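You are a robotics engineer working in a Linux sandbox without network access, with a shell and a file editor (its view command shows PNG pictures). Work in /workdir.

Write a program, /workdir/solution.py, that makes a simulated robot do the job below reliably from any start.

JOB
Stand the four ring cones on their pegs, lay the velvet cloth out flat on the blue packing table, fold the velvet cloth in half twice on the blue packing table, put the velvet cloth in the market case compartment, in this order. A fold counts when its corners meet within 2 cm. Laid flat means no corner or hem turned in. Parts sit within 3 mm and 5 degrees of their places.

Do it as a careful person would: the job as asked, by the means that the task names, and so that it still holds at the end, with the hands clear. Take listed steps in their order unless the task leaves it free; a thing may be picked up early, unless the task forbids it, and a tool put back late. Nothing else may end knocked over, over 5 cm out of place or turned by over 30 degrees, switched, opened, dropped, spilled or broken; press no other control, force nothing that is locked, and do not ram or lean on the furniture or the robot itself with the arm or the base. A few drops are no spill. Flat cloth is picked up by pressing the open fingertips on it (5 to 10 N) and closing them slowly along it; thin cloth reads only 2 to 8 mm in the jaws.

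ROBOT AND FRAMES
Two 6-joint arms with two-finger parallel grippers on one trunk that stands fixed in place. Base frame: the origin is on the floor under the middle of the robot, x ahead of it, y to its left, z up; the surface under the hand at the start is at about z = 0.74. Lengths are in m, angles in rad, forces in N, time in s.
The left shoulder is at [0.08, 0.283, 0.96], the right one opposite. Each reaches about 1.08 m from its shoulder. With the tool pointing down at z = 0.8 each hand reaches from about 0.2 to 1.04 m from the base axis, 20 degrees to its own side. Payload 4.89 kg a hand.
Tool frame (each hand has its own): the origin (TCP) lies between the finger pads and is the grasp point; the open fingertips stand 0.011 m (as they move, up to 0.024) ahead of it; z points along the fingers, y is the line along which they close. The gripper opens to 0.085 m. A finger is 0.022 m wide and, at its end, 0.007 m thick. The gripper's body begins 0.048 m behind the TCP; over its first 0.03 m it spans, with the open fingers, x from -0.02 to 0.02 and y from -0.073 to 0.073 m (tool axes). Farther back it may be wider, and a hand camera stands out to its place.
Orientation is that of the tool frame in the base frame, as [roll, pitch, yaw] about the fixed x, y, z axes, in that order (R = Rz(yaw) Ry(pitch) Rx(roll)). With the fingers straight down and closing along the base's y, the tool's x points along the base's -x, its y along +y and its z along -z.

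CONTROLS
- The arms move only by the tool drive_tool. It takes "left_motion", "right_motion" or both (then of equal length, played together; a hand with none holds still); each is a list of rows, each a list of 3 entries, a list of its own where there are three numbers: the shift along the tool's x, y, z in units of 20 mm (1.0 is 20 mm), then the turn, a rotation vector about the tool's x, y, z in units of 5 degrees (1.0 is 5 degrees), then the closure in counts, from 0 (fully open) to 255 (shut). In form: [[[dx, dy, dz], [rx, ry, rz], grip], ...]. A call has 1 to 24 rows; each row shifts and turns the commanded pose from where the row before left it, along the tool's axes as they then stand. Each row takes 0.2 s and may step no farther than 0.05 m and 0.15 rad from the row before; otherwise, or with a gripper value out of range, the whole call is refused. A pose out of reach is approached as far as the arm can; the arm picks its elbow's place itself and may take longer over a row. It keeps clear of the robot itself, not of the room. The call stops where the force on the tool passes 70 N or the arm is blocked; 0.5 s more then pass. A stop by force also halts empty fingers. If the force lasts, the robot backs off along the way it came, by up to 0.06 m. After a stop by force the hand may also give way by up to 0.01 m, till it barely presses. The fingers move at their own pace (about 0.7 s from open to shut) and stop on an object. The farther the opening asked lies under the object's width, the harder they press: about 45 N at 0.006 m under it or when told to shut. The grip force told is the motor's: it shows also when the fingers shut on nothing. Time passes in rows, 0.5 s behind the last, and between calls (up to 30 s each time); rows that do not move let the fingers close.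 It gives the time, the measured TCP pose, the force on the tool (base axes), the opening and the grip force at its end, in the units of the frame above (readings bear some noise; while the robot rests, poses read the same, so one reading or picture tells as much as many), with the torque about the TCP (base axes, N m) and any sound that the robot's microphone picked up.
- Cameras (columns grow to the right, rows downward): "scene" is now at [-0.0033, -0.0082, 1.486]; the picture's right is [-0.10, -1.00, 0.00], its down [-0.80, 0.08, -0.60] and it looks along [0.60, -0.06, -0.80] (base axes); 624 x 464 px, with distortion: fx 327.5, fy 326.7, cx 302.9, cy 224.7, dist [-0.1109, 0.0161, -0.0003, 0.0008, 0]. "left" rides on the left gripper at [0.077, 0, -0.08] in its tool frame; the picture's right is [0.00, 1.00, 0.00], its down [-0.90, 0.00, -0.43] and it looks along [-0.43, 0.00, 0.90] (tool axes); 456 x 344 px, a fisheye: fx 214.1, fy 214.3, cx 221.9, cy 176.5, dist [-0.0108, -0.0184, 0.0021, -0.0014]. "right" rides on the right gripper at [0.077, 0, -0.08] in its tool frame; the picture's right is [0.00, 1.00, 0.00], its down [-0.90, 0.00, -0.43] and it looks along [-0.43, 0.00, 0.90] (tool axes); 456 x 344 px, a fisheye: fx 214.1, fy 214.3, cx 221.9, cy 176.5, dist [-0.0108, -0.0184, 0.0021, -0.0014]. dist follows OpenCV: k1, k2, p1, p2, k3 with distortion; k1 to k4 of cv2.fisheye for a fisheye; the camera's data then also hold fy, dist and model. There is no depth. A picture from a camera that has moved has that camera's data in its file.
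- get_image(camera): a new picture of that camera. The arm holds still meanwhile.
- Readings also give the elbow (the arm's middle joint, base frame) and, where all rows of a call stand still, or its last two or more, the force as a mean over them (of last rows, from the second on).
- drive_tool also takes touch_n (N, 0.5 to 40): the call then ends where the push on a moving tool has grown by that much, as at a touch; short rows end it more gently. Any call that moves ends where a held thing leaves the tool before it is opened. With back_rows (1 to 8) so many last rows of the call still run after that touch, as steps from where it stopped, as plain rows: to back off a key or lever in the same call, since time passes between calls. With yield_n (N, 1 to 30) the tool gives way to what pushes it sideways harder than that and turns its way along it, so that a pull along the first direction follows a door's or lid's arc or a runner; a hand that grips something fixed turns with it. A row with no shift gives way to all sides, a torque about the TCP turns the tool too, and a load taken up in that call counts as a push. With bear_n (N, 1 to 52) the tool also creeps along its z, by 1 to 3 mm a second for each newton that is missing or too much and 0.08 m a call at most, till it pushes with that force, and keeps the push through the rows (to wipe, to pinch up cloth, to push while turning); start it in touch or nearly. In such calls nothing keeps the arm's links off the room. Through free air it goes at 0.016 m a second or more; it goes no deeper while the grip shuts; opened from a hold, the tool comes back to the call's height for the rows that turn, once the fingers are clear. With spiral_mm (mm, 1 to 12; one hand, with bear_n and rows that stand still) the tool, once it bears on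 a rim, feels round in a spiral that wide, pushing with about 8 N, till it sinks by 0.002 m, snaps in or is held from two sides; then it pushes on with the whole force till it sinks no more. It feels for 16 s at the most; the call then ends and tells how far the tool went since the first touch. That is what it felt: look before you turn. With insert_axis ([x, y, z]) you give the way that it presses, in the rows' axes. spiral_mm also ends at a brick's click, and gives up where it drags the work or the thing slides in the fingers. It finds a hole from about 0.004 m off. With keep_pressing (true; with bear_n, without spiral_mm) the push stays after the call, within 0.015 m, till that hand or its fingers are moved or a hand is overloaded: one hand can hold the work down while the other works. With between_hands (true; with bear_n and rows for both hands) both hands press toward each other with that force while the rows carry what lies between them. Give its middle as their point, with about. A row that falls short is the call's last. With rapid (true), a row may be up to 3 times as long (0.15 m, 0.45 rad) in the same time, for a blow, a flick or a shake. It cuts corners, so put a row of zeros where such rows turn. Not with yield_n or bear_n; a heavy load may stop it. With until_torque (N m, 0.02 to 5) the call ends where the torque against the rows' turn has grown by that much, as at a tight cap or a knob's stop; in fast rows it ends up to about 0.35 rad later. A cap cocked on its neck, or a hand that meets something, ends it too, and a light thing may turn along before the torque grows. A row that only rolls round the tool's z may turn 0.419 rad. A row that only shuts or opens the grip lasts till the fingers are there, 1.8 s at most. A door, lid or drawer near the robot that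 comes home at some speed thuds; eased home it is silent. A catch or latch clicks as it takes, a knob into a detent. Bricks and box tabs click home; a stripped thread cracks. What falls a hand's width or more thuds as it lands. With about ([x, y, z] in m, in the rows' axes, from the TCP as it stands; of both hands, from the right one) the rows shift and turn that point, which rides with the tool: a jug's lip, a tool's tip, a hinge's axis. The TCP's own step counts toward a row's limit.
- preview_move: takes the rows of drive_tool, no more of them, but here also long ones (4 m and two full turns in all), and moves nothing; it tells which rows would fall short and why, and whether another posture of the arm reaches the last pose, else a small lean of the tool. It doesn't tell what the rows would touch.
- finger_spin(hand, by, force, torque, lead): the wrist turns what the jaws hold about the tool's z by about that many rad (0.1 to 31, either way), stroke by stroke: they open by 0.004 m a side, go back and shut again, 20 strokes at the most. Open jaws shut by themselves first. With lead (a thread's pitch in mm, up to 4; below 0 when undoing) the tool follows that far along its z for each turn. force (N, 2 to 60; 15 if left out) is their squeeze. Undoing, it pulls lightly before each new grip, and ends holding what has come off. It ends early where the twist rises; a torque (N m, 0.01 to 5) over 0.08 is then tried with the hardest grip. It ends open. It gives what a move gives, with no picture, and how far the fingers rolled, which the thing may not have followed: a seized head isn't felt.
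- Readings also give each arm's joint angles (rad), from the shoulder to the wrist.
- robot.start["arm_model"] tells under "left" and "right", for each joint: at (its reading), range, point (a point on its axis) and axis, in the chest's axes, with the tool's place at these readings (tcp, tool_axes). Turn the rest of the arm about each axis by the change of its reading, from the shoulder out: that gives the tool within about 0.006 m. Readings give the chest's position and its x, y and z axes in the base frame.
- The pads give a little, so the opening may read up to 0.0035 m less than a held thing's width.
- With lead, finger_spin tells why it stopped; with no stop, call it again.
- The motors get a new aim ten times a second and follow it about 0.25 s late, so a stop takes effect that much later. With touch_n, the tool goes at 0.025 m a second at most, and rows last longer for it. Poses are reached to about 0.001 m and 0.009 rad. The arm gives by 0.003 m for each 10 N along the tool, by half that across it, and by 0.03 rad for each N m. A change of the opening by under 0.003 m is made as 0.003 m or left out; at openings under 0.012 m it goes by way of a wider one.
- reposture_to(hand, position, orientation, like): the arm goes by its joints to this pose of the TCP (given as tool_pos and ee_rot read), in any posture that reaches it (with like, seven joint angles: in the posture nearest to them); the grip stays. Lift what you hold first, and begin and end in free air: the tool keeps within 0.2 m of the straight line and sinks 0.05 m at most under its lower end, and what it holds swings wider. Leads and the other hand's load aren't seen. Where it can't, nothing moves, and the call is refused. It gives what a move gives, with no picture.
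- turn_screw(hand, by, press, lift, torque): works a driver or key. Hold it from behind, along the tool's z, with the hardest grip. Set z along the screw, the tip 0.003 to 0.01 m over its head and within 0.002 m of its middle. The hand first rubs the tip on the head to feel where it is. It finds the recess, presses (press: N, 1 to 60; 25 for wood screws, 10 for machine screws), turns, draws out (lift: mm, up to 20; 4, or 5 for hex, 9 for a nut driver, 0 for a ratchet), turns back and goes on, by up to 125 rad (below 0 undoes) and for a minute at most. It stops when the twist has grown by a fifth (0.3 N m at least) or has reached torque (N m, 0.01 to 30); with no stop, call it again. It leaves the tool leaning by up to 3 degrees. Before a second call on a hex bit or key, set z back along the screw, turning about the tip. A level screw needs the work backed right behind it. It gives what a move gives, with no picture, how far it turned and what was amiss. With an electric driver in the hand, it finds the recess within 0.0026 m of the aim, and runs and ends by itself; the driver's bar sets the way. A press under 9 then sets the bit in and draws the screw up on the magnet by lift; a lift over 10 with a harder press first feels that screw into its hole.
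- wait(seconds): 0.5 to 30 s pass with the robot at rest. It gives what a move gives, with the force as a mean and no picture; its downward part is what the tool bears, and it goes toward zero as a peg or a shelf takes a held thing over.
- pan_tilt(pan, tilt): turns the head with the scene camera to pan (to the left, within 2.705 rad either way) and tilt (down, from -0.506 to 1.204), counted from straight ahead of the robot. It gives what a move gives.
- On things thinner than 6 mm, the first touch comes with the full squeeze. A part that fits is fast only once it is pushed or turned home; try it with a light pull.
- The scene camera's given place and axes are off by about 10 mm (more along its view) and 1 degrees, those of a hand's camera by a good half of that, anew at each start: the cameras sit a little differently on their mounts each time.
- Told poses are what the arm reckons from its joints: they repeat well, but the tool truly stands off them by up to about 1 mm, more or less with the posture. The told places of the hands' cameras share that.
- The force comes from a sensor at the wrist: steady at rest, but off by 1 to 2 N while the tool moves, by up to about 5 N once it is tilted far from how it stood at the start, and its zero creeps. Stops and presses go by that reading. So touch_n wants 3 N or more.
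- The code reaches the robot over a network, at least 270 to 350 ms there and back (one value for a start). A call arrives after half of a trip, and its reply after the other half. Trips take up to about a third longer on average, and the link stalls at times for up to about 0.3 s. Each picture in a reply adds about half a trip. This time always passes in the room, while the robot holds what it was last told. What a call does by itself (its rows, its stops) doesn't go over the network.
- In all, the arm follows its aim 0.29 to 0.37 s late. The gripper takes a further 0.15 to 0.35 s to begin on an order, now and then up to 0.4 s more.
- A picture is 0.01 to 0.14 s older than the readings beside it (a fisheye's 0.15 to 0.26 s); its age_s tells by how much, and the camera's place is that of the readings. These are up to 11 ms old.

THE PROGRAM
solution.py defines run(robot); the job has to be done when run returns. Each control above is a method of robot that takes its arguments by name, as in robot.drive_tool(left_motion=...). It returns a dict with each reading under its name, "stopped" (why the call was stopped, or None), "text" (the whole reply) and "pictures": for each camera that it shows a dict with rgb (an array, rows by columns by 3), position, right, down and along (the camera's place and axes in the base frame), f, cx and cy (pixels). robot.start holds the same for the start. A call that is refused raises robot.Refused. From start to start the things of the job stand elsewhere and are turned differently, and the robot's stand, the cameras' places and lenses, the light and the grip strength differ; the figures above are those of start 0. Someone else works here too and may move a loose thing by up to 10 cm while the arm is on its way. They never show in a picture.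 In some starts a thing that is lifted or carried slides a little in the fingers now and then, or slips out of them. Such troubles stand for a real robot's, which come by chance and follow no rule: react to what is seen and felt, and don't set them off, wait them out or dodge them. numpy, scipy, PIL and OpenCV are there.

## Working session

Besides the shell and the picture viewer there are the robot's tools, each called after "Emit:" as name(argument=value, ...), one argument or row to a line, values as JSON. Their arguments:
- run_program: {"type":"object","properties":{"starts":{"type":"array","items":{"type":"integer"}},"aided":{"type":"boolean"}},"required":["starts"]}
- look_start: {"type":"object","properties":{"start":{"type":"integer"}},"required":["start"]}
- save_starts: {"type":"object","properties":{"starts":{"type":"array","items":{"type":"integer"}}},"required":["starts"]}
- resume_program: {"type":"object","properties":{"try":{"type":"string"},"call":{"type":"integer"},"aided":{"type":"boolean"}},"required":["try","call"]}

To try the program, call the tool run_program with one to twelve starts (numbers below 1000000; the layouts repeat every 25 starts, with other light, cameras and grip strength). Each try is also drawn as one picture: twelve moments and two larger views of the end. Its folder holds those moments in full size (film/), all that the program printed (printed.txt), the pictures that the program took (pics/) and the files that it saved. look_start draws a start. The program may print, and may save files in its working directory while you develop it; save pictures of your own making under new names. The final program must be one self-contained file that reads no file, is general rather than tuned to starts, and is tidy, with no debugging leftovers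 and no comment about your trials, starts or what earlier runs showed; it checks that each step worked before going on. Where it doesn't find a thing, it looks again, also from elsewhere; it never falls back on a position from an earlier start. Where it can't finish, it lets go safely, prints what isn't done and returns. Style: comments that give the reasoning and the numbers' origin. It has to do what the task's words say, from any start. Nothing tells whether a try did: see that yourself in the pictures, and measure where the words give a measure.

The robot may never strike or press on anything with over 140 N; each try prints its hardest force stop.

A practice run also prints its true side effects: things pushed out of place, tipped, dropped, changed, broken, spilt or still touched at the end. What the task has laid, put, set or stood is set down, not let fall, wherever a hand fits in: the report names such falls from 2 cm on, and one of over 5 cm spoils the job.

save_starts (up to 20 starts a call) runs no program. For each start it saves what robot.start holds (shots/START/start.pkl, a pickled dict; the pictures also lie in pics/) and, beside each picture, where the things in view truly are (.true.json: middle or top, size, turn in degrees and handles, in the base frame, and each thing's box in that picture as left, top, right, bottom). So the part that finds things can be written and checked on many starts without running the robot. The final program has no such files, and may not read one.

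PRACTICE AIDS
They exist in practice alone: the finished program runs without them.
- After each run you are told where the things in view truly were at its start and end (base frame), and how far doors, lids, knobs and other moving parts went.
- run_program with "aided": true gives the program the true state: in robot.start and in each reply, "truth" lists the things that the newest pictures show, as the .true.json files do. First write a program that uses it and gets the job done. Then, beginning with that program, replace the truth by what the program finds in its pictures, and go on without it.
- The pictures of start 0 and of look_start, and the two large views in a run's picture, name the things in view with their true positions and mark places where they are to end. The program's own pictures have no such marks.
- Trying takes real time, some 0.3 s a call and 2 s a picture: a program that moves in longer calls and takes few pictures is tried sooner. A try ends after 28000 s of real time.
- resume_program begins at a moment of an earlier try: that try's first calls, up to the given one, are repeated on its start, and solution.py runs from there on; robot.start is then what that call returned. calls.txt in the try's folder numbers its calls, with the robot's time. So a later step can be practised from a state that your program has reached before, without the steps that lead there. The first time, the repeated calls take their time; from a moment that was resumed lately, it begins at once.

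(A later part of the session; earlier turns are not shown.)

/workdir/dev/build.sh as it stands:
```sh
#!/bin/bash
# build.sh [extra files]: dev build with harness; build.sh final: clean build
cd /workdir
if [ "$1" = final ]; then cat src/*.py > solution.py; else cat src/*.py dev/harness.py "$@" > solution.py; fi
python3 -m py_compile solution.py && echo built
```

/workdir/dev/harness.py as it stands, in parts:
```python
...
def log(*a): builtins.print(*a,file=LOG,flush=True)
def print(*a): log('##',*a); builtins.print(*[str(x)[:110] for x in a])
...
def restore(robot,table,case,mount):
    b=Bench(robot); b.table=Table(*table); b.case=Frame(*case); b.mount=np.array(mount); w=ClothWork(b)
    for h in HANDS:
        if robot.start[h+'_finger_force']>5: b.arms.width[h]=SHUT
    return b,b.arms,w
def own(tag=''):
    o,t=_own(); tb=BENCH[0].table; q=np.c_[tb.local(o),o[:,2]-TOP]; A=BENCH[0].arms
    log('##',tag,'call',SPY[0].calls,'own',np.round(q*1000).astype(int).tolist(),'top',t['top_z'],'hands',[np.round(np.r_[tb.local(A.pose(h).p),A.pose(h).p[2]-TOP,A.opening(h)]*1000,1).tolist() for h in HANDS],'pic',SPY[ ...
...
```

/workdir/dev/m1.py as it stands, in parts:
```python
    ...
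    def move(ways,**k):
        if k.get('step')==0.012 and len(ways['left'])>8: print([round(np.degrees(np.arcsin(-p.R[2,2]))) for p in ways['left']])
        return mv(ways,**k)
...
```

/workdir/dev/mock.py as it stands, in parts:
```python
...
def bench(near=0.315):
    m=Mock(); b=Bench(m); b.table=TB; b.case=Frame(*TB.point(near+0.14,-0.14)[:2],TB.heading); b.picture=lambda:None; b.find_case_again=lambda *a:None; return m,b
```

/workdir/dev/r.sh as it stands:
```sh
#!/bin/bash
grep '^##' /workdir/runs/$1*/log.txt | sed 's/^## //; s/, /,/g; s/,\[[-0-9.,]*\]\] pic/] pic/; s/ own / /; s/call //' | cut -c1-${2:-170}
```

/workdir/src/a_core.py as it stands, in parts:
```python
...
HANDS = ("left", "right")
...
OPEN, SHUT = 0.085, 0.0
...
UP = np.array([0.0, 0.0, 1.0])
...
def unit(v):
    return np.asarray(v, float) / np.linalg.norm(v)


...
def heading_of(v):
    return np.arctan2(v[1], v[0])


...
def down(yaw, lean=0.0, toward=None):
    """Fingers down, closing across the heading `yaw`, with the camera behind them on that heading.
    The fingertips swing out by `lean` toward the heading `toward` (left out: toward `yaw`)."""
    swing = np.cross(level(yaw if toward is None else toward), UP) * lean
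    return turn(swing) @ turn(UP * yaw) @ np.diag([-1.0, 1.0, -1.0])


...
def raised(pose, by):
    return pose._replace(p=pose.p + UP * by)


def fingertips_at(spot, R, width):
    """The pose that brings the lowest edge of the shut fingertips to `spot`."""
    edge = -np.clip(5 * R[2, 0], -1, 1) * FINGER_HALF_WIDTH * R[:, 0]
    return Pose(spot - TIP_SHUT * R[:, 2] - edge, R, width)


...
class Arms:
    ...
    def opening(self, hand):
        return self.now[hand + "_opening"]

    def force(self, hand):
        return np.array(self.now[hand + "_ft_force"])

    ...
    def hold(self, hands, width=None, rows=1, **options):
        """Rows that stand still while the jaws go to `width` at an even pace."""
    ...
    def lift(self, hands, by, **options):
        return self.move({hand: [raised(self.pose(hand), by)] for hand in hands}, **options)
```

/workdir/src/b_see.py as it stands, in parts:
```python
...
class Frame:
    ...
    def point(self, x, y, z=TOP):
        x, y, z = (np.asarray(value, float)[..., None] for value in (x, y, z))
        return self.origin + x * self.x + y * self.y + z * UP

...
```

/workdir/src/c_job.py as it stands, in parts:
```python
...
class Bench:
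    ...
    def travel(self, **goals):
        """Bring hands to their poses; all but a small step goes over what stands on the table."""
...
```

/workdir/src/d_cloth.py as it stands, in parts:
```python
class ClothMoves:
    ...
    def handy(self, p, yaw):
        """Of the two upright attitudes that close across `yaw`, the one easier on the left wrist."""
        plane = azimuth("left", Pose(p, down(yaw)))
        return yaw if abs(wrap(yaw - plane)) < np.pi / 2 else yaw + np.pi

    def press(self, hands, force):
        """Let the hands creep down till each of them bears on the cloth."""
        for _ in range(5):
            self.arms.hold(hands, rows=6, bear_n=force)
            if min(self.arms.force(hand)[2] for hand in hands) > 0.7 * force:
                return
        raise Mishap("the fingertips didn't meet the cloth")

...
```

View /workdir/view/a.png

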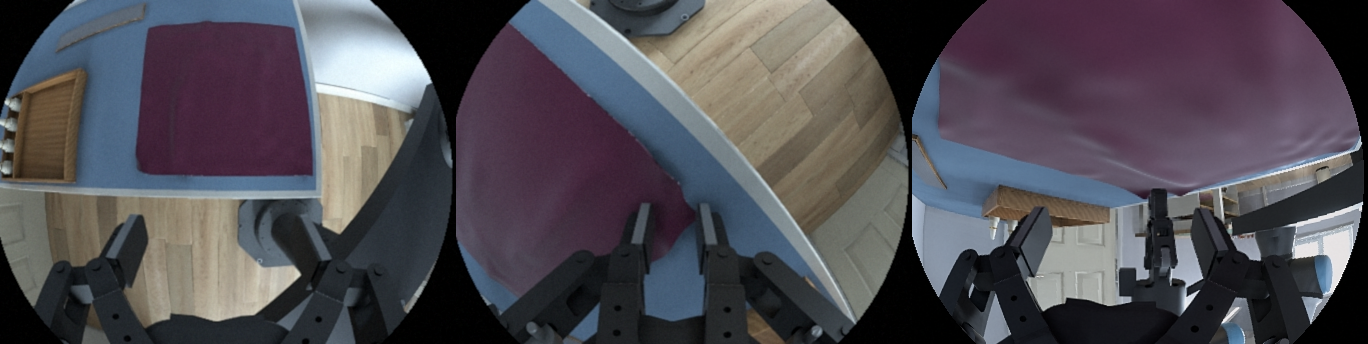

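```bash
cd /workdir; cat > dev/x8.py <<'E'
def hp(w,point,outward,centre,width,close,force,wipe=True):
    A=w.arms
    R=down(w.handy(point,heading_of(outward)+np.pi/2))
    start,end=(fingertips_at(point-k*outward+0.003*UP,R,width) for k in (centre+0.034*wipe,centre))
    w.bench.travel(left=raised(start,0.03)); A.move({'left':[start,end]},step=0.008)
    w.press(['left'],force)
    if close<width:
        A.hold(['left'],close,rows=4,bear_n=force); own('closed')
        A.hold(['left'],width,rows=4,bear_n=force)
    A.lift(['left'],0.04,step=0.02); A.hold(['left'],rows=8); own('lifted %s'%[centre,width,close])
def dev_run(robot):
    b,A,w=restore(robot,[0.2605,-0.0473,0.7891],[0.746,0.272,0.785],[0.0015,0.0022,-0.0024,0.0078,0.0042,-0.0086]); T=b.table
    d=unit(T.x+T.y); c=T.point(0.302,-0.025)
    hp(w,c,d,0.023,0.034,0.034,5)
    for close in (0.031,0.029,0.027,0.024,0.020): hp(w,c,d,0.023,0.034,close,5,False)
E
dev/build.sh dev/x8.py
```

```text
built
```

Emit:
resume_program(
  try="019_start5",
  call=115,
  aided=true,
)

```text
start 5: the program ran to its end; ended at 394 s after 40 calls; force stops 0; side effects: none; picture: runs/039_start5/film.png
truly, at the start (base frame, m): market case middle [0.671, 0.18, 0.756], turned -135.0 degrees; ring cone middle [0.9, 0.088, 0.786], turned 141.0 degrees; ring cone middle [0.859, 0.038, 0.786], turned 141.0 degrees; ring cone middle [0.819, -0.012, 0.786], turned 141.0 degrees; ring cone middle [0.778, -0.061, 0.786], turned 141.0 degrees; velvet cloth middle [0.949, 0.301, 0.755], its own corners [[0.97, 0.364, 0.741], [0.883, 0.323, 0.741], [0.879, 0.163, 0.741], [1.029, 0.34, 0.741]], 35% lying open; blue packing table top [0.902, 0.23, 0.74], turned 135.0 degrees; market case compartment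 top [0.643, 0.152, 0.746], turned -135.0 degrees; grey cone board middle [0.839, 0.013, 0.743], turned -129.0 degrees
truly, at the end (base frame, m): market case middle [0.746, 0.272, 0.756], turned -135.0 degrees; ring cone middle [0.76, 0.397, 0.786], turned 178.0 degrees; ring cone middle [0.797, 0.36, 0.786], turned 175.0 degrees; ring cone middle [0.834, 0.323, 0.786], turned 176.0 degrees; ring cone middle [0.87, 0.287, 0.786], turned 137.0 degrees; velvet cloth middle [0.493, -0.051, 0.741], its own corners [[0.703, -0.047, 0.741], [0.496, -0.258, 0.741], [0.282, -0.055, 0.741], [0.491, 0.152, 0.742]], 98% lying open; grey cone board middle [0.839, 0.013, 0.743], turned -129.0 degrees
```

```bash
cd /workdir; dev/r.sh 039
```

```text
lifted [0.023,0.034,0.034] 5 [[306,-319,1],[13,-319,1],[8,-23,2],[298,-27,13]] top 0.753 hands [[285.0,-42.1,62.6,33.5]] pic 0
closed 9 [[306,-319,1],[13,-319,1],[8,-23,2],[300,-28,0]] top 0.749 hands [[286.3,-41.4,24.8,31.9]] pic 0
lifted [0.023,0.034,0.031] 12 [[306,-319,1],[13,-319,1],[8,-23,2],[300,-27,8]] top 0.75 hands [[285.8,-41.1,62.7,34.7]] pic 0
closed 16 [[306,-319,1],[13,-319,1],[8,-23,2],[300,-30,0]] top 0.749 hands [[285.5,-42.2,24.9,29.1]] pic 0
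lifted [0.023,0.034,0.029] 19 [[306,-319,1],[13,-319,1],[8,-23,2],[300,-27,6]] top 0.749 hands [[285.6,-41.3,62.9,32.5]] pic 0
closed 23 [[310,-317,2],[14,-318,1],[8,-22,1],[298,-29,0]] top 0.749 hands [[285.4,-41.9,24.9,27.6]] pic 0
lifted [0.023,0.034,0.027] 26 [[310,-317,2],[14,-318,1],[8,-22,1],[301,-25,3]] top 0.75 hands [[285.6,-41.7,62.9,32.5]] pic 0
closed 30 [[310,-317,2],[14,-318,1],[8,-22,1],[298,-27,0]] top 0.749 hands [[285.2,-41.9,25.2,25.1]] pic 0
lifted [0.023,0.034,0.024] 33 [[310,-317,2],[14,-318,1],[8,-22,1],[302,-23,2]] top 0.749 hands [[285.2,-41.6,63.8,35.3]] pic 0
closed 37 [[311,-315,1],[16,-316,1],[10,-21,1],[297,-30,0]] top 0.751 hands [[285.4,-42.1,25.7,19.2]] pic 0
lifted [0.023,0.034,0.02] 40 [[312,-314,1],[16,-316,1],[10,-21,1],[304,-23,2]] top 0.749 hands [[285.7,-41.4,63.6,34.4]] pic 0
real 160 t 393.4
```

```bash
cd /workdir; grep -l "left the tool" runs/0[12-3]*/log.txt | while read f; do echo $f $(grep -n "left the tool" $f | sed 's/ t .*//; s/.*call //' | tr '\n' ' ') cones_done: $(grep "CONES DONE" $f | awk '{print $5}'); done; for r in 020_start18 021_start3; do grep -B6 -A3 "left the tool" runs/$r/log.txt | tail -14 | cut -c1-330; done
```

```text
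runs/019_start18/log.txt 190 237:<run_path>.Mishap: stopped in row 5 (left hand): the held thing left the tool; the commanded pose is now the measured one cones_done: 91
runs/021_start13/log.txt 73 128:## cones, trying again: stopped in row 1 (left hand): the held thing left the tool; the commanded pose is now the measured one 85 150:## cones, trying again: stopped in row 1 (left hand): the held thing left the tool; the commanded pose is now the measured one 204 381:## cones, trying again: stopped in row 9 (left hand): the held thing left the tool; the commanded pose is now the measured one cones_done:
runs/021_start18/log.txt 22 34:## cones, trying again: stopped in row 14 (left hand): the held thing left the tool; the commanded pose is now the measured one cones_done:
runs/021_start2/log.txt 22 34:## cones, trying again: stopped in row 7 (left hand): the held thing left the tool; the commanded pose is now the measured one cones_done: 87
runs/021_start23/log.txt 23 36:## cones, trying again: stopped in row 17 (left hand): the held thing left the tool; the commanded pose is now the measured one cones_done: 121
runs/021_start3/log.txt 93 173:## laying out, trying again: stopped in row 14 (right hand): the held thing left the tool; the commanded pose is now the measured one cones_done: 71
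runs/021_start5/log.txt 49 86:## cones, trying again: stopped in row 6 (left hand): the held thing left the tool; the commanded pose is now the measured one cones_done: 83
runs/030_start1/log.txt 37 63:## cones, trying again: stopped in row 5 (left hand): the held thing left the tool; the commanded pose is now the measured one 69 126:## cones, while setting one down: stopped in row 5 (left hand): the held thing left the tool; the commanded pose is now the measured one cones_done:
runs/030_start11/log.txt 139 291:<run_path>.Mishap: stopped in row 3 (left hand): the held thing left the tool; the commanded pose is now the measured one cones_done: 69
runs/030_start5/log.txt 63 113:## cones, trying again: stopped in row 12 (left hand): the held thing left the tool; the commanded pose is now the measured one cones_done:
runs/030_start6/log.txt 62 111:## cones, trying again: stopped in row 5 (left hand): the held thing left the tool; the commanded pose is now the measured one cones_done: 81
runs/036_start0/log.txt 25 40:## cones, trying again: stopped in row 13 (left hand): the held thing left the tool; the commanded pose is now the measured one cones_done: 164
runs/036_start18/log.txt 23 36:## cones, trying again: stopped in row 2 (left hand): the held thing left the tool; the commanded pose is now the measured one 238 445:## cones, trying again: stopped in row 9 (left hand): the held thing left the tool; the commanded pose is now the measured one 341 640:## cones, trying again: stopped in row 6 (left hand): the held thing left the tool; the commanded pose is now the measured one cones_done:
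runs/037_start14/log.txt 80 141:## cones, trying again: stopped in row 7 (left hand): the held thing left the tool; the commanded pose is now the measured one cones_done: 103
runs/037_start15/log.txt 62 108:## cones, trying again: stopped in row 9 (left hand): the held thing left the tool; the commanded pose is now the measured one cones_done: 161
    own 90 [[798, -197, 1], [705, -189, 1], [594, -287, 17], [822, -279, 1]] hands [[753, -175, 29], [615, -286, 26]]
call 91 t 201.5 {} ([0.9144, 0.3617, 0.769], 0.0061, 11.5, [0.6, -5.3, 8.5]) ([0.896, 0.1861, 0.7661], 0.004, 7.6, [1.2, 0.6, 7.4]) 
    own 91 [[798, -197, 1], [705, -190, 1], [594, -286, 18], [823, -280, 1]] hands [[753, -176, 29], [615, -286, 26]]
## pinch call 91 own [[798, -197, 1], [705, -190, 1], [594, -286, 18], [823, -280, 1]] open 0.31 top 0.785 
call 92 t 207.0 {} ([0.8077, 0.2245, 1.1141], 0.0032, 39.9, [0.1, -14.6, -1.7]) ([0.7884, 0.0603, 1.1151], 0.0044, 8.3, [0.0, 13.2, 0.4]) 
    own 92 [[615, -227, 306], [608, -152, 339], [431, -285, 351], [528, -266, 124]] hands [[581, -196, 374], [450, -298, 375]]
call 93 t 210.8 {} ([0.6054, -0.0897, 1.1278], 0.0032, 39.7, [-0.4, -0.6, -0.8]) ([0.4844, -0.2261, 1.1346], 0.0, 32.4, [0.5, -0.3, 0.0]) stopped in row 14 (right hand): the held thing left the tool; the commanded pose is now the measured one
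    own 93 [[184, -325, 306], [267, -259, 352], [180, -263, 198], [139, -289, 125]] hands [[215, -273, 388], [33, -283, 395]]
## laying out, trying again: stopped in row 14 (right hand): the held thing left the tool; the commanded pose is now the measured one
call 94 t 215.3 {} ([0.4723, 0.0964, 0.7808], 0.0032, 39.9, [1.7, -2.9, 9.9]) ([0.3488, -0.0396, 0.784], 0.0, 32.2, [0.2, -0.2, 0.0]) 
    own 94 [[185, -112, 3], [277, -30, 36], [218, -71, 1], [210, -136, 4]] hands [[254, -48, 41], [70, -55, 44]]
call 95 t 218.4 {} ([0.4721, 0.0967, 0.7829], 0.046, 0.1, [-0.1, -1.0, -0.8]) ([0.3489, -0.0397, 0.784], 0.0464, 0.1, [0.1, -0.2, -0.2]) grep: runs/020_start18/log.txt: No such file or directory
```

```bash
cd /workdir; grep -B5 -A2 "call 190 .*left the tool" runs/019_start18/log.txt | cut -c1-330; echo; grep -B7 -A2 "call 139 .*left the tool" runs/030_start11/log.txt | cut -c1-330; grep '^##' runs/030_start11/log.txt | cut -c1-60 | tail -12;  grep '^##' runs/019_start18/log.txt | cut -c1-60 | tail -14; grep -A30 "call 95 t" runs/021_start3/log.txt | grep '^##' | cut -c1-250
```

```text
call 186 t 506.6 {} ([0.5915, 0.0462, 0.7706], 0.0491, 0.0, [0.0, -0.4, 0.2]) ([0.4085, -0.1328, 0.7702], 0.0511, 0.1, [-0.5, -0.3, -0.2]) 
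call 187 t 509.1 {'bear_n': 7} ([0.5917, 0.0463, 0.7625], 0.0495, 1.4, [-1.3, 0.5, 7.8]) ([0.4083, -0.1327, 0.7628], 0.0499, 1.2, [-0.6, -1.1, 6.0]) 
call 188 t 518.4 {'bear_n': 7} ([0.5919, 0.046, 0.7656], 0.0105, 0.4, [-2.6, 0.4, 9.7]) ([0.4074, -0.1329, 0.7667], 0.0105, 0.3, [-0.2, -0.9, 1.1]) 
call 189 t 525.0 {} ([0.5914, 0.0467, 0.7658], 0.0062, 4.9, [-2.1, 0.5, 9.1]) ([0.4085, -0.1323, 0.7661], 0.0023, 41.5, [-0.1, 0.3, 4.2]) 
## pinch call 189 own [[313, -47, 10], [26, -50, 16], [12, -286, 4], [305, -295, 1]] open 0.84 top 0.756 
call 190 t 526.8 {} ([0.5916, 0.0467, 0.8424], 0.0, 26.0, [-0.4, -0.1, -0.3]) ([0.4075, -0.133, 0.8448], 0.0023, 41.4, [-0.2, -0.3, -0.5]) stopped in row 5 (left hand): the held thing left the tool; the commanded pose is now the measured one
## CRASH Traceback (most recent call last):
  File "solution.py", line 1448, in run

call 136 t 326.7 {'bear_n': 7} ([0.5589, 0.0246, 0.762], 0.0475, 1.2, [-2.1, 0.7, 7.6]) ([0.4168, -0.1215, 0.7625], 0.0473, 0.1, [-0.8, -1.4, 6.2]) 
    own 136 [[313, -307, 1], [17, -310, 1], [18, -15, 1], [305, -16, 11]] hands [[265, -160, 22], [61, -162, 22]]
call 137 t 331.2 {'bear_n': 7} ([0.5588, 0.0251, 0.7652], 0.0115, 2.0, [-1.8, 0.4, 7.4]) ([0.4168, -0.1218, 0.7657], 0.0103, 0.7, [0.4, 0.6, 1.8]) 
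    own 137 [[313, -290, 1], [16, -292, 1], [15, -32, 1], [304, -32, 11]] hands [[265, -160, 25], [61, -163, 26]]
call 138 t 337.9 {} ([0.5589, 0.025, 0.7651], 0.0067, 3.1, [-2.6, 0.7, 10.0]) ([0.416, -0.1212, 0.7652], 0.0019, 20.9, [0.5, 0.3, 2.4]) 
    own 138 [[312, -291, 1], [16, -288, 1], [15, -34, 1], [304, -33, 11]] hands [[265, -160, 25], [61, -162, 25]]
## pinch call 138 own [[312, -291, 1], [16, -288, 1], [15, -34, 1], [304, -33, 11]] open 0.88 top 0.757 o6.7 g3 o1.9 g21
call 139 t 339.4 {} ([0.5587, 0.025, 0.8009], 0.0017, 20.7, [-0.7, -0.3, -1.1]) ([0.4155, -0.1216, 0.8019], 0.0019, 20.9, [-0.7, -0.3, 0.0]) stopped in row 3 (left hand): the held thing left the tool; the commanded pose is now the measured one
    own 139 [[304, -291, 1], [9, -281, 1], [9, -41, 1], [299, -33, 11]] hands [[265, -160, 61], [60, -161, 62]]
## CRASH Traceback (most recent call last):
## board (array([ 0.4363, -0.3485]), np.float64(59.955797692
## find call 105 own [[313, -177, 1], [20, -211, 1], [-9, 21
## draw_on call 111 own [[312, -317, 1], [17, -318, 1], [17,
## find call 114 own [[312, -317, 1], [17, -318, 1], [17, -2
## smooth call 120 own [[317, -312, 1], [20, -312, 1], [20, 
## smooth call 126 own [[313, -307, 1], [17, -310, 1], [18, 
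## find call 129 own [[313, -307, 1], [17, -310, 1], [18, -1
## lay_flat call 129 own [[313, -307, 1], [17, -310, 1], [18
## find call 131 own [[313, -307, 1], [17, -310, 1], [18, -1
## pinch call 138 own [[312, -291, 1], [16, -288, 1], [15, -
## CRASH Traceback (most recent call last):
## real 580 t 339.4
## pinch pose right (array([ 0.0389, -0.3037]), array([ 0., 
## pinch call 151 own [[286, -310, 1], [31, -309, 0], [26, -
## hanging call 154 own [[279, -293, 366], [32, -281, 354], 
## spread 0.24544215204402037 [-1.9 -2.1  0. ] pic 36
## drape call 159 own [[296, 24, -102], [23, 33, -95], [14, 
## find call 166 own [[296, 24, -102], [23, 33, -95], [14, -
## board (array([ 0.4353, -0.3703]), np.float64(46.739619377
## find call 170 own [[296, 24, -102], [23, 33, -95], [14, -
## draw_on call 177 own [[314, -26, 9], [30, -22, 16], [17, 
## find call 180 own [[314, -26, 9], [30, -22, 16], [17, -31
## find call 182 own [[314, -26, 9], [30, -22, 16], [17, -31
## pinch call 189 own [[313, -47, 10], [26, -50, 16], [12, -
## CRASH Traceback (most recent call last):
## real 1023 t 526.8
## find call 100 own [[191, -108, 2], [282, -35, 52], [217, -72, 1], [210, -136, 4]] open 0.15 top 0.799 quad [[251, -13], [149, -33], [97, -95], [242, -154]] sides [104, 81, 157, 141] miss 0.262 area 0.0128 pic 24
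## case [0.7486 0.2714 0.7307] table [ 0.2602 -0.0506  0.7913] mount [ 0.0027 -0.0004 -0.0035  0.0001 -0.0057 -0.014 ] pic 26
## case err [-0.4363 -1.6096] 0.9
## board (array([ 0.4319, -0.3444]), np.float64(50.23661017532958)) [(array([ 0.4332, -0.3407]), 50.0)] pic 26
## find call 110 own [[291, -114, 1], [429, -44, 43], [353, -69, 1], [347, -136, 4]] open 0.16 top 0.787 quad [[444, -8], [276, -55], [326, -131], [438, -129]] sides [175, 91, 112, 121] miss 0.238 area 0.0141 pic 27
## corners [[([0.243, -0.024], 121), ([0.104, -0.101], 120)]]
## pinch pose left (array([ 0.2288, -0.0407]), array([  0.,  -0., -12.]))
```

```bash
cd /workdir; for r in runs/03[067]_*; do echo $(basename $r) $(grep -E '^## (pinch call|take_at_edge)' $r/log.txt | sed -E 's/.* top [0-9.]+ //' | tr '\n' '|'); done; grep -n "hold(hands" runs/030_start11/solution.py runs/037_start16/solution.py; grep -A3 "'bear_n': 7" runs/037_start16/log.txt | grep ^call | cut -c1-200 | head -12
```

```text
030_start0 o2.4 g45 o2.7 g15|o2.4 g45 o1.9 g45|o10.8 g41 o84.8 g0|o3.5 g46 o84.8 g0|
030_start1
030_start11 o2.4 g21 o3.6 g7|o6.7 g3 o1.9 g21|
030_start12 o2.4 g28 o2.4 g28|o2.4 g28 o2.0 g28|o2.4 g27 o85.2 g0|o5.2 g18 o85.2 g0|
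030_start17 o3.6 g3 o3.1 g8|o5.6 g3 o2.0 g27|o3.1 g27 o85.1 g0|o5.9 g8 o85.1 g0|
030_start19 o2.5 g44 o2.5 g43|o2.1 g44 o2.1 g44|o2.9 g44 o85.1 g0|o3.6 g44 o85.1 g0|
030_start2 o3.2 g5 o2.7 g33|o2.0 g32 o2.0 g33|o2.7 g33 o85.3 g0|o12.0 g31 o85.3 g0|
030_start22 o2.4 g35 o2.4 g35|o2.0 g35 o2.0 g35|o3.7 g6 o84.7 g0|o11.6 g33 o84.7 g0|
030_start24 o2.5 g38 o2.5 g38|o8.4 g12 o2.1 g38|o2.9 g38 o84.7 g0|o8.7 g37 o84.7 g0|
030_start5
030_start6 o2.5 g31 o2.7 g31|o6.5 g3 o2.0 g31|o3.5 g9 o85.3 g0|o7.5 g19 o85.3 g0|
030_start7 o2.3 g31 o3.1 g11|o2.0 g32 o2.0 g32|o2.7 g11 o85.0 g0|o3.9 g32 o85.0 g0|
036_start0 o4.1 g44 o3.2 g27|
036_start1 o2.6 g40 o2.9 g40|o1.9 g40 o1.9 g40|o2.6 g40 o84.8 g0|o4.8 g6 o84.8 g0|
036_start12 o2.4 g28 o2.8 g7|o2.0 g28 o2.0 g28|o2.4 g27 o85.2 g0|o5.2 g4 o85.2 g0|
036_start13 o2.5 g33 o2.9 g15|o2.1 g33 o2.1 g33|o2.5 g33 o85.1 g0|o5.1 g4 o85.1 g0|
036_start18
036_start19 o2.5 g44 o2.5 g44|o4.0 g5 o2.1 g44|o2.5 g44 o85.1 g0|o4.0 g43 o85.1 g0|
036_start2 o4.7 g4 o2.5 g33|o4.7 g4 o2.0 g32|o2.5 g32 o85.3 g0|o4.0 g33 o85.3 g0|
036_start22 o3.1 g4 o2.7 g35|o3.7 g6 o2.4 g34|o2.7 g35 o3.7 g11|o4.4 g4 o2.4 g35|
036_start23 o2.4 g40 o2.4 g39|o1.9 g40 o1.9 g39|o2.4 g40 o84.8 g0|o4.0 g40 o84.8 g0|
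036_start3 o4.4 g9 o2.7 g40|o2.1 g40 o2.1 g40|o2.3 g40 o85.3 g0|o4.0 g40 o85.3 g0|
036_start4 o2.0 g44 o2.3 g44|o2.0 g44 o2.3 g7|o2.3 g44 o85.0 g0|o3.9 g43 o85.0 g0|
036_start5 o1.9 g45 o2.8 g45|o1.9 g45 o1.9 g44|o2.5 g45 o85.3 g0|o3.7 g45 o85.3 g0|
037_start10 o2.3 g32 o3.6 g7|o2.0 g33 o2.0 g32|o2.3 g32 o85.2 g0|
037_start11 o6.5 g4 o6.5 g2|o2.4 g21 o2.4 g20|o2.4 g21 o85.2 g0|o4.3 g21 o85.2 g0|
037_start14 o2.3 g36 o3.9 g4|o2.1 g36 o2.1 g36|o2.3 g36 o85.3 g0|
037_start15 o2.5 g23 o2.5 g23|o2.5 g23 o4.0 g4|o2.9 g22 o85.1 g0|
037_start16 o5.0 g3 o2.9 g21|o5.8 g2 o2.5 g21|o2.9 g20 o85.3 g0|o4.3 g21 o85.3 g0|
037_start17 o2.5 g26 o3.6 g4|o2.5 g27 o2.0 g27|o2.5 g27 o85.1 g0|o4.5 g26 o85.1 g0|
037_start18 o5.9 g5 o2.3 g42|o2.0 g42 o2.0 g22|o2.3 g42 o84.6 g0|o3.9 g41 o84.6 g0|
037_start25 o2.0 g40 o2.9 g40|o2.0 g40 o2.0 g39|o2.4 g40 o85.1 g0|o4.0 g40 o85.1 g0|
037_start6 o2.5 g31 o3.2 g7|o2.0 g30 o2.0 g31|o2.5 g30 o85.3 g0|
037_start7 o2.3 g32 o2.3 g32|o2.0 g32 o4.3 g5|o2.3 g32 o84.6 g0|
037_start8 o2.3 g30 o2.9 g30|o2.0 g29 o2.0 g31|o2.3 g30 o85.1 g0|o4.0 g30 o85.1 g0|
037_start9 o2.5 g43 o3.2 g4|o2.0 g44 o4.5 g14|o2.5 g44 o85.3 g0|o4.0 g44 o85.3 g0|
runs/030_start11/solution.py:1173:        arms.hold(hands, rows=8, bear_n=self.PRESS)
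runs/030_start11/solution.py:1174:        arms.hold(hands, 0.011, rows=rows, bear_n=self.PRESS)
runs/030_start11/solution.py:1175:        arms.hold(hands, SHUT, rows=2)       # shutting under the press would give a weak grip
runs/037_start16/solution.py:1226:        arms.hold(hands, rows=8, bear_n=self.PRESS)
runs/037_start16/solution.py:1227:        arms.hold(hands, 0.011, rows=rows, bear_n=self.PRESS)
runs/037_start16/solution.py:1228:        arms.hold(hands, SHUT, rows=2)       # shutting under the press would give a weak grip
call 107 t 213.1 {'bear_n': 7} ([1.0217, 0.3198, 0.7637], 0.0468, 1.0, [-1.6, -0.2, 6.6]) ([0.8943, 0.1876, 0.7651], 0.0461, 1.0, [-1.8, -0.9, 8.0]) 
call 108 t 216.1 {'bear_n': 7} ([1.0212, 0.3188, 0.7664], 0.0108, 3.6, [-0.2, -2.7, 8.3]) ([0.8943, 0.1882, 0.7673], 0.0086, 1.2, [-2.2, 2.2, 8.1]) 
call 109 t 222.8 {} ([1.0216, 0.319, 0.7663], 0.005, 2.9, [-1.3, -2.0, 7.0]) ([0.8944, 0.1879, 0.7672], 0.0029, 20.8, [-2.0, 1.6, 8.2]) 
call 162 t 369.9 {'bear_n': 7} ([0.5661, 0.0349, 0.7626], 0.0443, 0.5, [0.6, 0.6, 6.9]) ([0.403, -0.1311, 0.763], 0.0443, 0.9, [0.0, -0.2, 6.6]) 
call 163 t 374.3 {'bear_n': 7} ([0.5663, 0.0346, 0.765], 0.0108, 1.8, [-0.3, 1.2, 9.0]) ([0.4024, -0.1311, 0.7656], 0.0101, 0.8, [0.3, 0.3, 3.9]) 
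call 164 t 381.3 {} ([0.5665, 0.0348, 0.765], 0.0058, 2.3, [-0.8, 1.9, 9.6]) ([0.4024, -0.1311, 0.7658], 0.0025, 21.4, [1.1, 1.1, 3.0]) 
```

```bash
cd /workdir; grep -n "" runs/037_start16/calls.txt | sed -n 160,170p | cut -c1-150; cat > dev/x9.py <<'E'
def dev_run(robot):
    b,A,w=restore(robot,[0.2607,-0.0447,0.7832],[0.878,0.3898,0.7659],[-0.0075,0.0012,-0.0003,0.0031,0.0041,-0.0053]); T=b.table
    A.width={h:SHUT for h in HANDS}
    def st(tag): log('##',tag,'t',A.now['t'],[(A.opening(h),A.now[h+'_finger_force'],A.force(h)[2]) for h in HANDS])
    st('start')
    A.hold(['left'],SHUT); st('again')
    A.hold(['left'],0.0045); st('4.5')
    A.hold(['left'],SHUT); st('shut')
    A.hold(['left'],0.008); st('8')
    A.hold(['left'],SHUT); st('shut')
    A.lift(HANDS,0.05,step=0.02); st('lifted'); own()
E
dev/build.sh dev/x9.py
```

```text
160:160 365.3 s get_image
161:161 367.2 s drive_tool
162:162 369.9 s drive_tool
163:163 374.3 s drive_tool
164:164 381.3 s drive_tool
165:165 384.2 s drive_tool
166:166 390.0 s drive_tool
167:167 392.4 s drive_tool
168:168 394.0 s drive_tool
169:169 396.4 s drive_tool
170:170 398.9 s drive_tool
built
```

Emit:
resume_program(
  try="037_start16",
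  call=164,
  aided=true,
)

```text
start 16: the program ran to its end; ended at 396 s after 6 calls; force stops 0; side effects: velvet cloth is still touched; picture: runs/040_start16/film.png
truly, at the start (base frame, m): market case middle [0.638, 0.148, 0.756], turned -136.0 degrees; ring cone middle [0.89, 0.094, 0.786], turned 133.0 degrees; ring cone middle [0.843, 0.051, 0.786], turned 133.0 degrees; ring cone middle [0.796, 0.007, 0.786], turned 133.0 degrees; ring cone middle [0.749, -0.036, 0.786], turned 133.0 degrees; velvet cloth middle [0.949, 0.301, 0.755], its own corners [[0.97, 0.364, 0.741], [0.883, 0.323, 0.741], [0.879, 0.163, 0.741], [1.029, 0.34, 0.741]], 35% lying open; blue packing table top [0.902, 0.23, 0.74], turned 135.0 degrees; market case compartment top [0.61, 0.121, 0.746], turned -136.0 degrees; grey cone board middle [0.82, 0.029, 0.743], turned -137.0 degrees
truly, at the end (base frame, m): market case middle [0.879, 0.39, 0.756], turned -136.0 degrees; ring cone middle [0.895, 0.514, 0.786], turned 173.0 degrees; ring cone middle [0.932, 0.477, 0.786], turned 133.0 degrees; ring cone middle [0.968, 0.439, 0.786], turned 132.0 degrees; ring cone middle [1.004, 0.402, 0.786], turned 132.0 degrees; velvet cloth middle [0.482, -0.049, 0.755], its own corners [[0.669, -0.025, 0.741], [0.46, -0.233, 0.741], [0.298, -0.075, 0.744], [0.503, 0.13, 0.75]], 76% lying open; market case compartment top [0.851, 0.363, 0.746], turned -136.0 degrees; grey cone board middle [0.82, 0.029, 0.743], turned -137.0 degrees
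```

```bash
cd /workdir; dev/r.sh 040
```

```text
start t 381.3 [(0.0058,2.9,np.float64(9.6)),(0.0025,20.8,np.float64(3.0))]
again t 382.6 [(0.0058,1.6,np.float64(6.2)),(0.0025,20.7,np.float64(7.9))]
4.5 t 384.9 [(0.0043,0.2,np.float64(-0.5)),(0.0025,20.7,np.float64(1.2))]
shut t 386.9 [(0.0025,20.8,np.float64(-0.8)),(0.0025,20.7,np.float64(35.6))]
8 t 388.5 [(0.0083,0.0,np.float64(-0.5)),(0.0025,20.3,np.float64(1.6))]
shut t 394.5 [(0.0025,11.0,np.float64(0.6)),(0.0025,20.9,np.float64(28.4))]
lifted t 396.1 [(0.0025,11.3,np.float64(-0.7)),(0.0025,20.9,np.float64(-0.6))]
 6 [[303,-274,1],[8,-274,1],[5,-48,4],[295,-47,10]] top 0.804 hands [[272.6,-159.1,71.5,2.5]] pic 0
real 50 t 396.1
```

```bash
cd /workdir; cut -c1-260 runs/040_start16/log.txt | grep -v '^##' | head -14; grep -h -A3 "'bear_n': 7" runs/037_start{11,18,7}/log.txt | grep ^call | grep -v bear_n | cut -c1-170;  grep -h -A3 "'bear_n': 7" runs/037_start{11,18,7}/log.txt | grep ^call | grep bear_n | cut -c1-170
```

```text
call 1 t 382.6 {} ([0.5666, 0.0345, 0.7649], 0.0058, 1.6, [0.3, 1.4, 6.2]) 
    own 1 [[306, -292, 1], [8, -291, 1], [5, -32, 4], [296, -33, 10]] hands [[273, -160, 25], [40, -161, 25]]
call 2 t 384.9 {} ([0.5664, 0.0345, 0.7652], 0.0043, 0.2, [-0.4, 0.1, -0.5]) 
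    own 2 [[305, -294, 1], [8, -291, 1], [4, -32, 4], [294, -29, 10]] hands [[273, -160, 25], [39, -161, 26]]
call 3 t 386.9 {} ([0.5669, 0.0344, 0.7652], 0.0025, 20.8, [-0.4, 0.0, -0.8]) 
    own 3 [[305, -294, 1], [8, -291, 1], [4, -32, 4], [294, -29, 10]] hands [[273, -160, 25], [40, -161, 25]]
call 4 t 388.5 {} ([0.5668, 0.0344, 0.7653], 0.0083, 0.0, [-0.3, -0.4, -0.5]) 
    own 4 [[305, -294, 1], [8, -291, 1], [4, -32, 4], [294, -28, 10]] hands [[273, -160, 25], [39, -161, 26]]
call 5 t 394.5 {} ([0.5667, 0.0344, 0.765], 0.0025, 11.0, [-0.3, -0.1, 0.6]) 
    own 5 [[305, -294, 1], [8, -291, 1], [4, -32, 4], [295, -29, 10]] hands [[273, -160, 25], [40, -161, 25]]
call 6 t 396.1 {} ([0.5661, 0.0349, 0.8115], 0.0025, 11.3, [0.0, 0.2, -0.7]) ([0.4027, -0.1315, 0.8137], 0.0025, 20.9, [0.5, 0.9, -0.6]) 
    own 6 [[303, -274, 1], [8, -274, 1], [5, -48, 4], [295, -47, 10]] hands [[273, -159, 72], [39, -162, 74]]
call 102 t 202.1 {} ([1.0201, 0.3171, 0.7665], 0.0065, 4.1, [0.3, -1.9, 7.6]) ([0.894, 0.1835, 0.7661], 0.0065, 2.2, [-3.6, 1.8, 5.9]) 
call 156 t 354.3 {} ([0.4014, 0.0306, 0.7651], 0.0024, 20.7, [-2.7, 0.6, 11.7]) ([0.5719, -0.1293, 0.7656], 0.0024, 20.4, [0.8, 1.8, 6.9]) 
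call 113 t 238.3 {} ([1.0222, 0.3197, 0.7671], 0.0059, 5.0, [-1.5, -0.6, 6.5]) ([0.896, 0.1857, 0.7679], 0.0023, 42.1, [-2.8, 2.3, 9.1]) 
call 167 t 391.5 {} ([0.5703, 0.0356, 0.7652], 0.002, 41.9, [-0.3, 0.9, 9.1]) ([0.4063, -0.1309, 0.7662], 0.002, 21.7, [-0.8, -0.7, 1.0]) 
call 110 t 224.3 {} ([1.0198, 0.3175, 0.7667], 0.0023, 31.9, [-1.8, -2.1, 5.5]) ([0.8976, 0.187, 0.7655], 0.0023, 32.0, [1.3, -1.3, 7.8]) 
call 164 t 377.1 {} ([0.3913, 0.0301, 0.7654], 0.002, 31.5, [-0.1, -0.4, 3.5]) ([0.5669, -0.121, 0.7651], 0.0043, 4.7, [-0.2, 0.3, 6.0]) 
call 100 t 191.9 {'bear_n': 7} ([1.0198, 0.318, 0.7639], 0.0463, 0.8, [-0.8, 0.3, 6.8]) ([0.894, 0.1827, 0.764], 0.0456, 0.0, [-3.7, 2.1, 3.6]) 
call 101 t 195.3 {'bear_n': 7} ([1.0204, 0.3167, 0.7664], 0.0101, 1.1, [0.0, -1.9, 7.8]) ([0.8942, 0.1832, 0.7662], 0.0103, 1.2, [-2.7, 1.4, 5.6]) 
call 154 t 346.4 {'bear_n': 7} ([0.4012, 0.0309, 0.763], 0.0437, 0.5, [-1.3, 0.6, 5.9]) ([0.5713, -0.1295, 0.7628], 0.0439, 1.0, [-1.6, -0.4, 7.3]) 
call 155 t 351.2 {'bear_n': 7} ([0.4014, 0.0306, 0.7653], 0.0108, 1.1, [0.2, -1.5, 6.9]) ([0.5717, -0.1295, 0.7654], 0.0108, 1.2, [-0.8, -0.6, 7.2]) 
call 111 t 228.3 {'bear_n': 7} ([1.0227, 0.3196, 0.7647], 0.0456, 1.8, [-1.3, -0.6, 7.3]) ([0.8964, 0.1844, 0.7661], 0.046, 0.7, [-3.7, 1.3, 6.6]) 
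call 112 t 231.7 {'bear_n': 7} ([1.0225, 0.319, 0.7672], 0.0117, 3.5, [0.5, -1.3, 7.8]) ([0.8964, 0.1849, 0.7682], 0.0109, 0.0, [-3.5, 1.0, 9.4]) 
call 165 t 381.4 {'bear_n': 7} ([0.5693, 0.0363, 0.7631], 0.0445, 1.2, [-1.8, 0.6, 7.7]) ([0.407, -0.1304, 0.7637], 0.0433, 0.6, [-1.2, -0.9, 5.6]) 
call 166 t 384.9 {'bear_n': 7} ([0.5701, 0.0358, 0.7653], 0.0109, 0.1, [0.1, -1.6, 9.2]) ([0.4067, -0.1308, 0.7663], 0.0109, 0.0, [-1.2, -0.2, 1.9]) 
call 108 t 214.8 {'bear_n': 7} ([1.0193, 0.3184, 0.7645], 0.0456, 0.3, [-1.1, -0.7, 7.3]) ([0.8967, 0.1871, 0.7634], 0.0456, 1.2, [-0.5, -0.8, 6.0]) 
call 109 t 222.2 {'bear_n': 7} ([1.0199, 0.318, 0.7668], 0.0109, 0.1, [-1.0, -0.6, 7.1]) ([0.8968, 0.1871, 0.7659], 0.009, 0.0, [-1.0, -1.9, 10.0]) 
call 162 t 367.8 {'bear_n': 7} ([0.3912, 0.0297, 0.7632], 0.0437, 0.6, [-0.5, 0.8, 6.4]) ([0.5668, -0.1211, 0.7629], 0.0437, 1.2, [-1.0, -0.5, 6.8]) 
call 163 t 370.5 {'bear_n': 7} ([0.3918, 0.0293, 0.7654], 0.0101, 1.1, [-0.5, -0.6, 7.5]) ([0.5667, -0.1211, 0.7651], 0.0105, 1.2, [0.9, -0.6, 6.6]) 
```

```bash
cd /workdir; python3 - <<'E'
import re,glob,numpy as np
for f in sorted(glob.glob('runs/03[67]_*/log.txt')):
    out=[]
    for l in open(f):
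        if not l.startswith('## find'): continue
        m=re.search(r'own (\[\[.*?\]\]).*sides (\[.*?\]) miss (\S+) area (\S+) pic (\d+) box (\[.*?\])',l)
        if not m: continue
        o=np.array(eval(m[1])); a=float(m[4]); D=np.linalg.norm(o[:,None]-o[None],axis=2); g=np.sort(D[np.triu_indices(4,1)])
        if 0.036<a<0.05 and g[1]<60: out.append('S g%d/%d %s m%d'%(g[0],g[1],[int(x) for x in eval(m[6])],float(m[3])*1000))
        if a<0.03 and g[-1]<90: out.append('Q g%d %s m%d'%(g[-1],[int(x) for x in eval(m[6])],float(m[3])*1000))
    if out: print(f[5:16],' | '.join(out[:1]+[x for x in out[1:] if x[0]=='Q'][:1]+out[-1:]).replace(', ',','))
E
```

```text
036_start1/ S g11/19 [156,307] m2 | Q g22 [151,155] m10 | Q g29 [152,154] m24
036_start12 S g4/13 [154,302] m4 | Q g15 [151,153] m7 | Q g15 [154,157] m5
036_start13 S g5/11 [154,301] m3 | Q g21 [153,155] m11 | Q g13 [151,156] m28
036_start19 S g5/13 [154,301] m3 | Q g14 [152,158] m6 | Q g25 [153,161] m5
036_start2/ S g12/13 [155,300] m3 | Q g15 [151,155] m10 | Q g13 [150,155] m29
036_start23 S g6/9 [154,299] m7 | Q g14 [153,156] m12 | Q g14 [151,157] m28
036_start3/ S g2/10 [153,302] m4 | Q g19 [152,153] m15 | Q g20 [155,155] m14
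036_start4/ S g4/15 [152,302] m4 | Q g19 [150,155] m8 | Q g20 [154,158] m5
036_start5/ S g6/17 [155,301] m4 | Q g19 [153,156] m9 | Q g20 [154,157] m25
037_start10 S g4/15 [153,303] m4 | Q g25 [152,156] m6 | Q g28 [113,151] m40
037_start11 S g11/23 [153,308] m7 | Q g21 [153,153] m8 | Q g14 [154,158] m20
037_start14 S g2/14 [154,301] m5 | Q g23 [151,154] m8 | Q g23 [110,149] m45
037_start15 S g8/8 [155,304] m3 | Q g14 [149,154] m5 | Q g29 [115,150] m40
037_start16 S g6/15 [154,301] m5 | Q g28 [152,154] m5 | Q g11 [151,151] m33
037_start17 S g5/7 [154,303] m2 | Q g11 [153,157] m3 | Q g10 [154,154] m1
037_start18 S g4/12 [152,301] m4 | Q g20 [152,156] m4 | Q g11 [152,153] m42
037_start25 S g4/11 [152,301] m4 | Q g16 [152,152] m4 | Q g14 [152,155] m38
037_start6/ S g8/14 [154,300] m5 | Q g18 [152,153] m6 | Q g21 [123,150] m34
037_start7/ S g13/20 [153,308] m5 | Q g18 [149,158] m6 | Q g16 [140,148] m27
037_start8/ S g1/16 [154,302] m4 | Q g25 [152,155] m5 | Q g31 [133,163] m28
037_start9/ S g14/24 [155,305] m10 | Q g23 [151,152] m7 | Q g42 [162,162] m18
```

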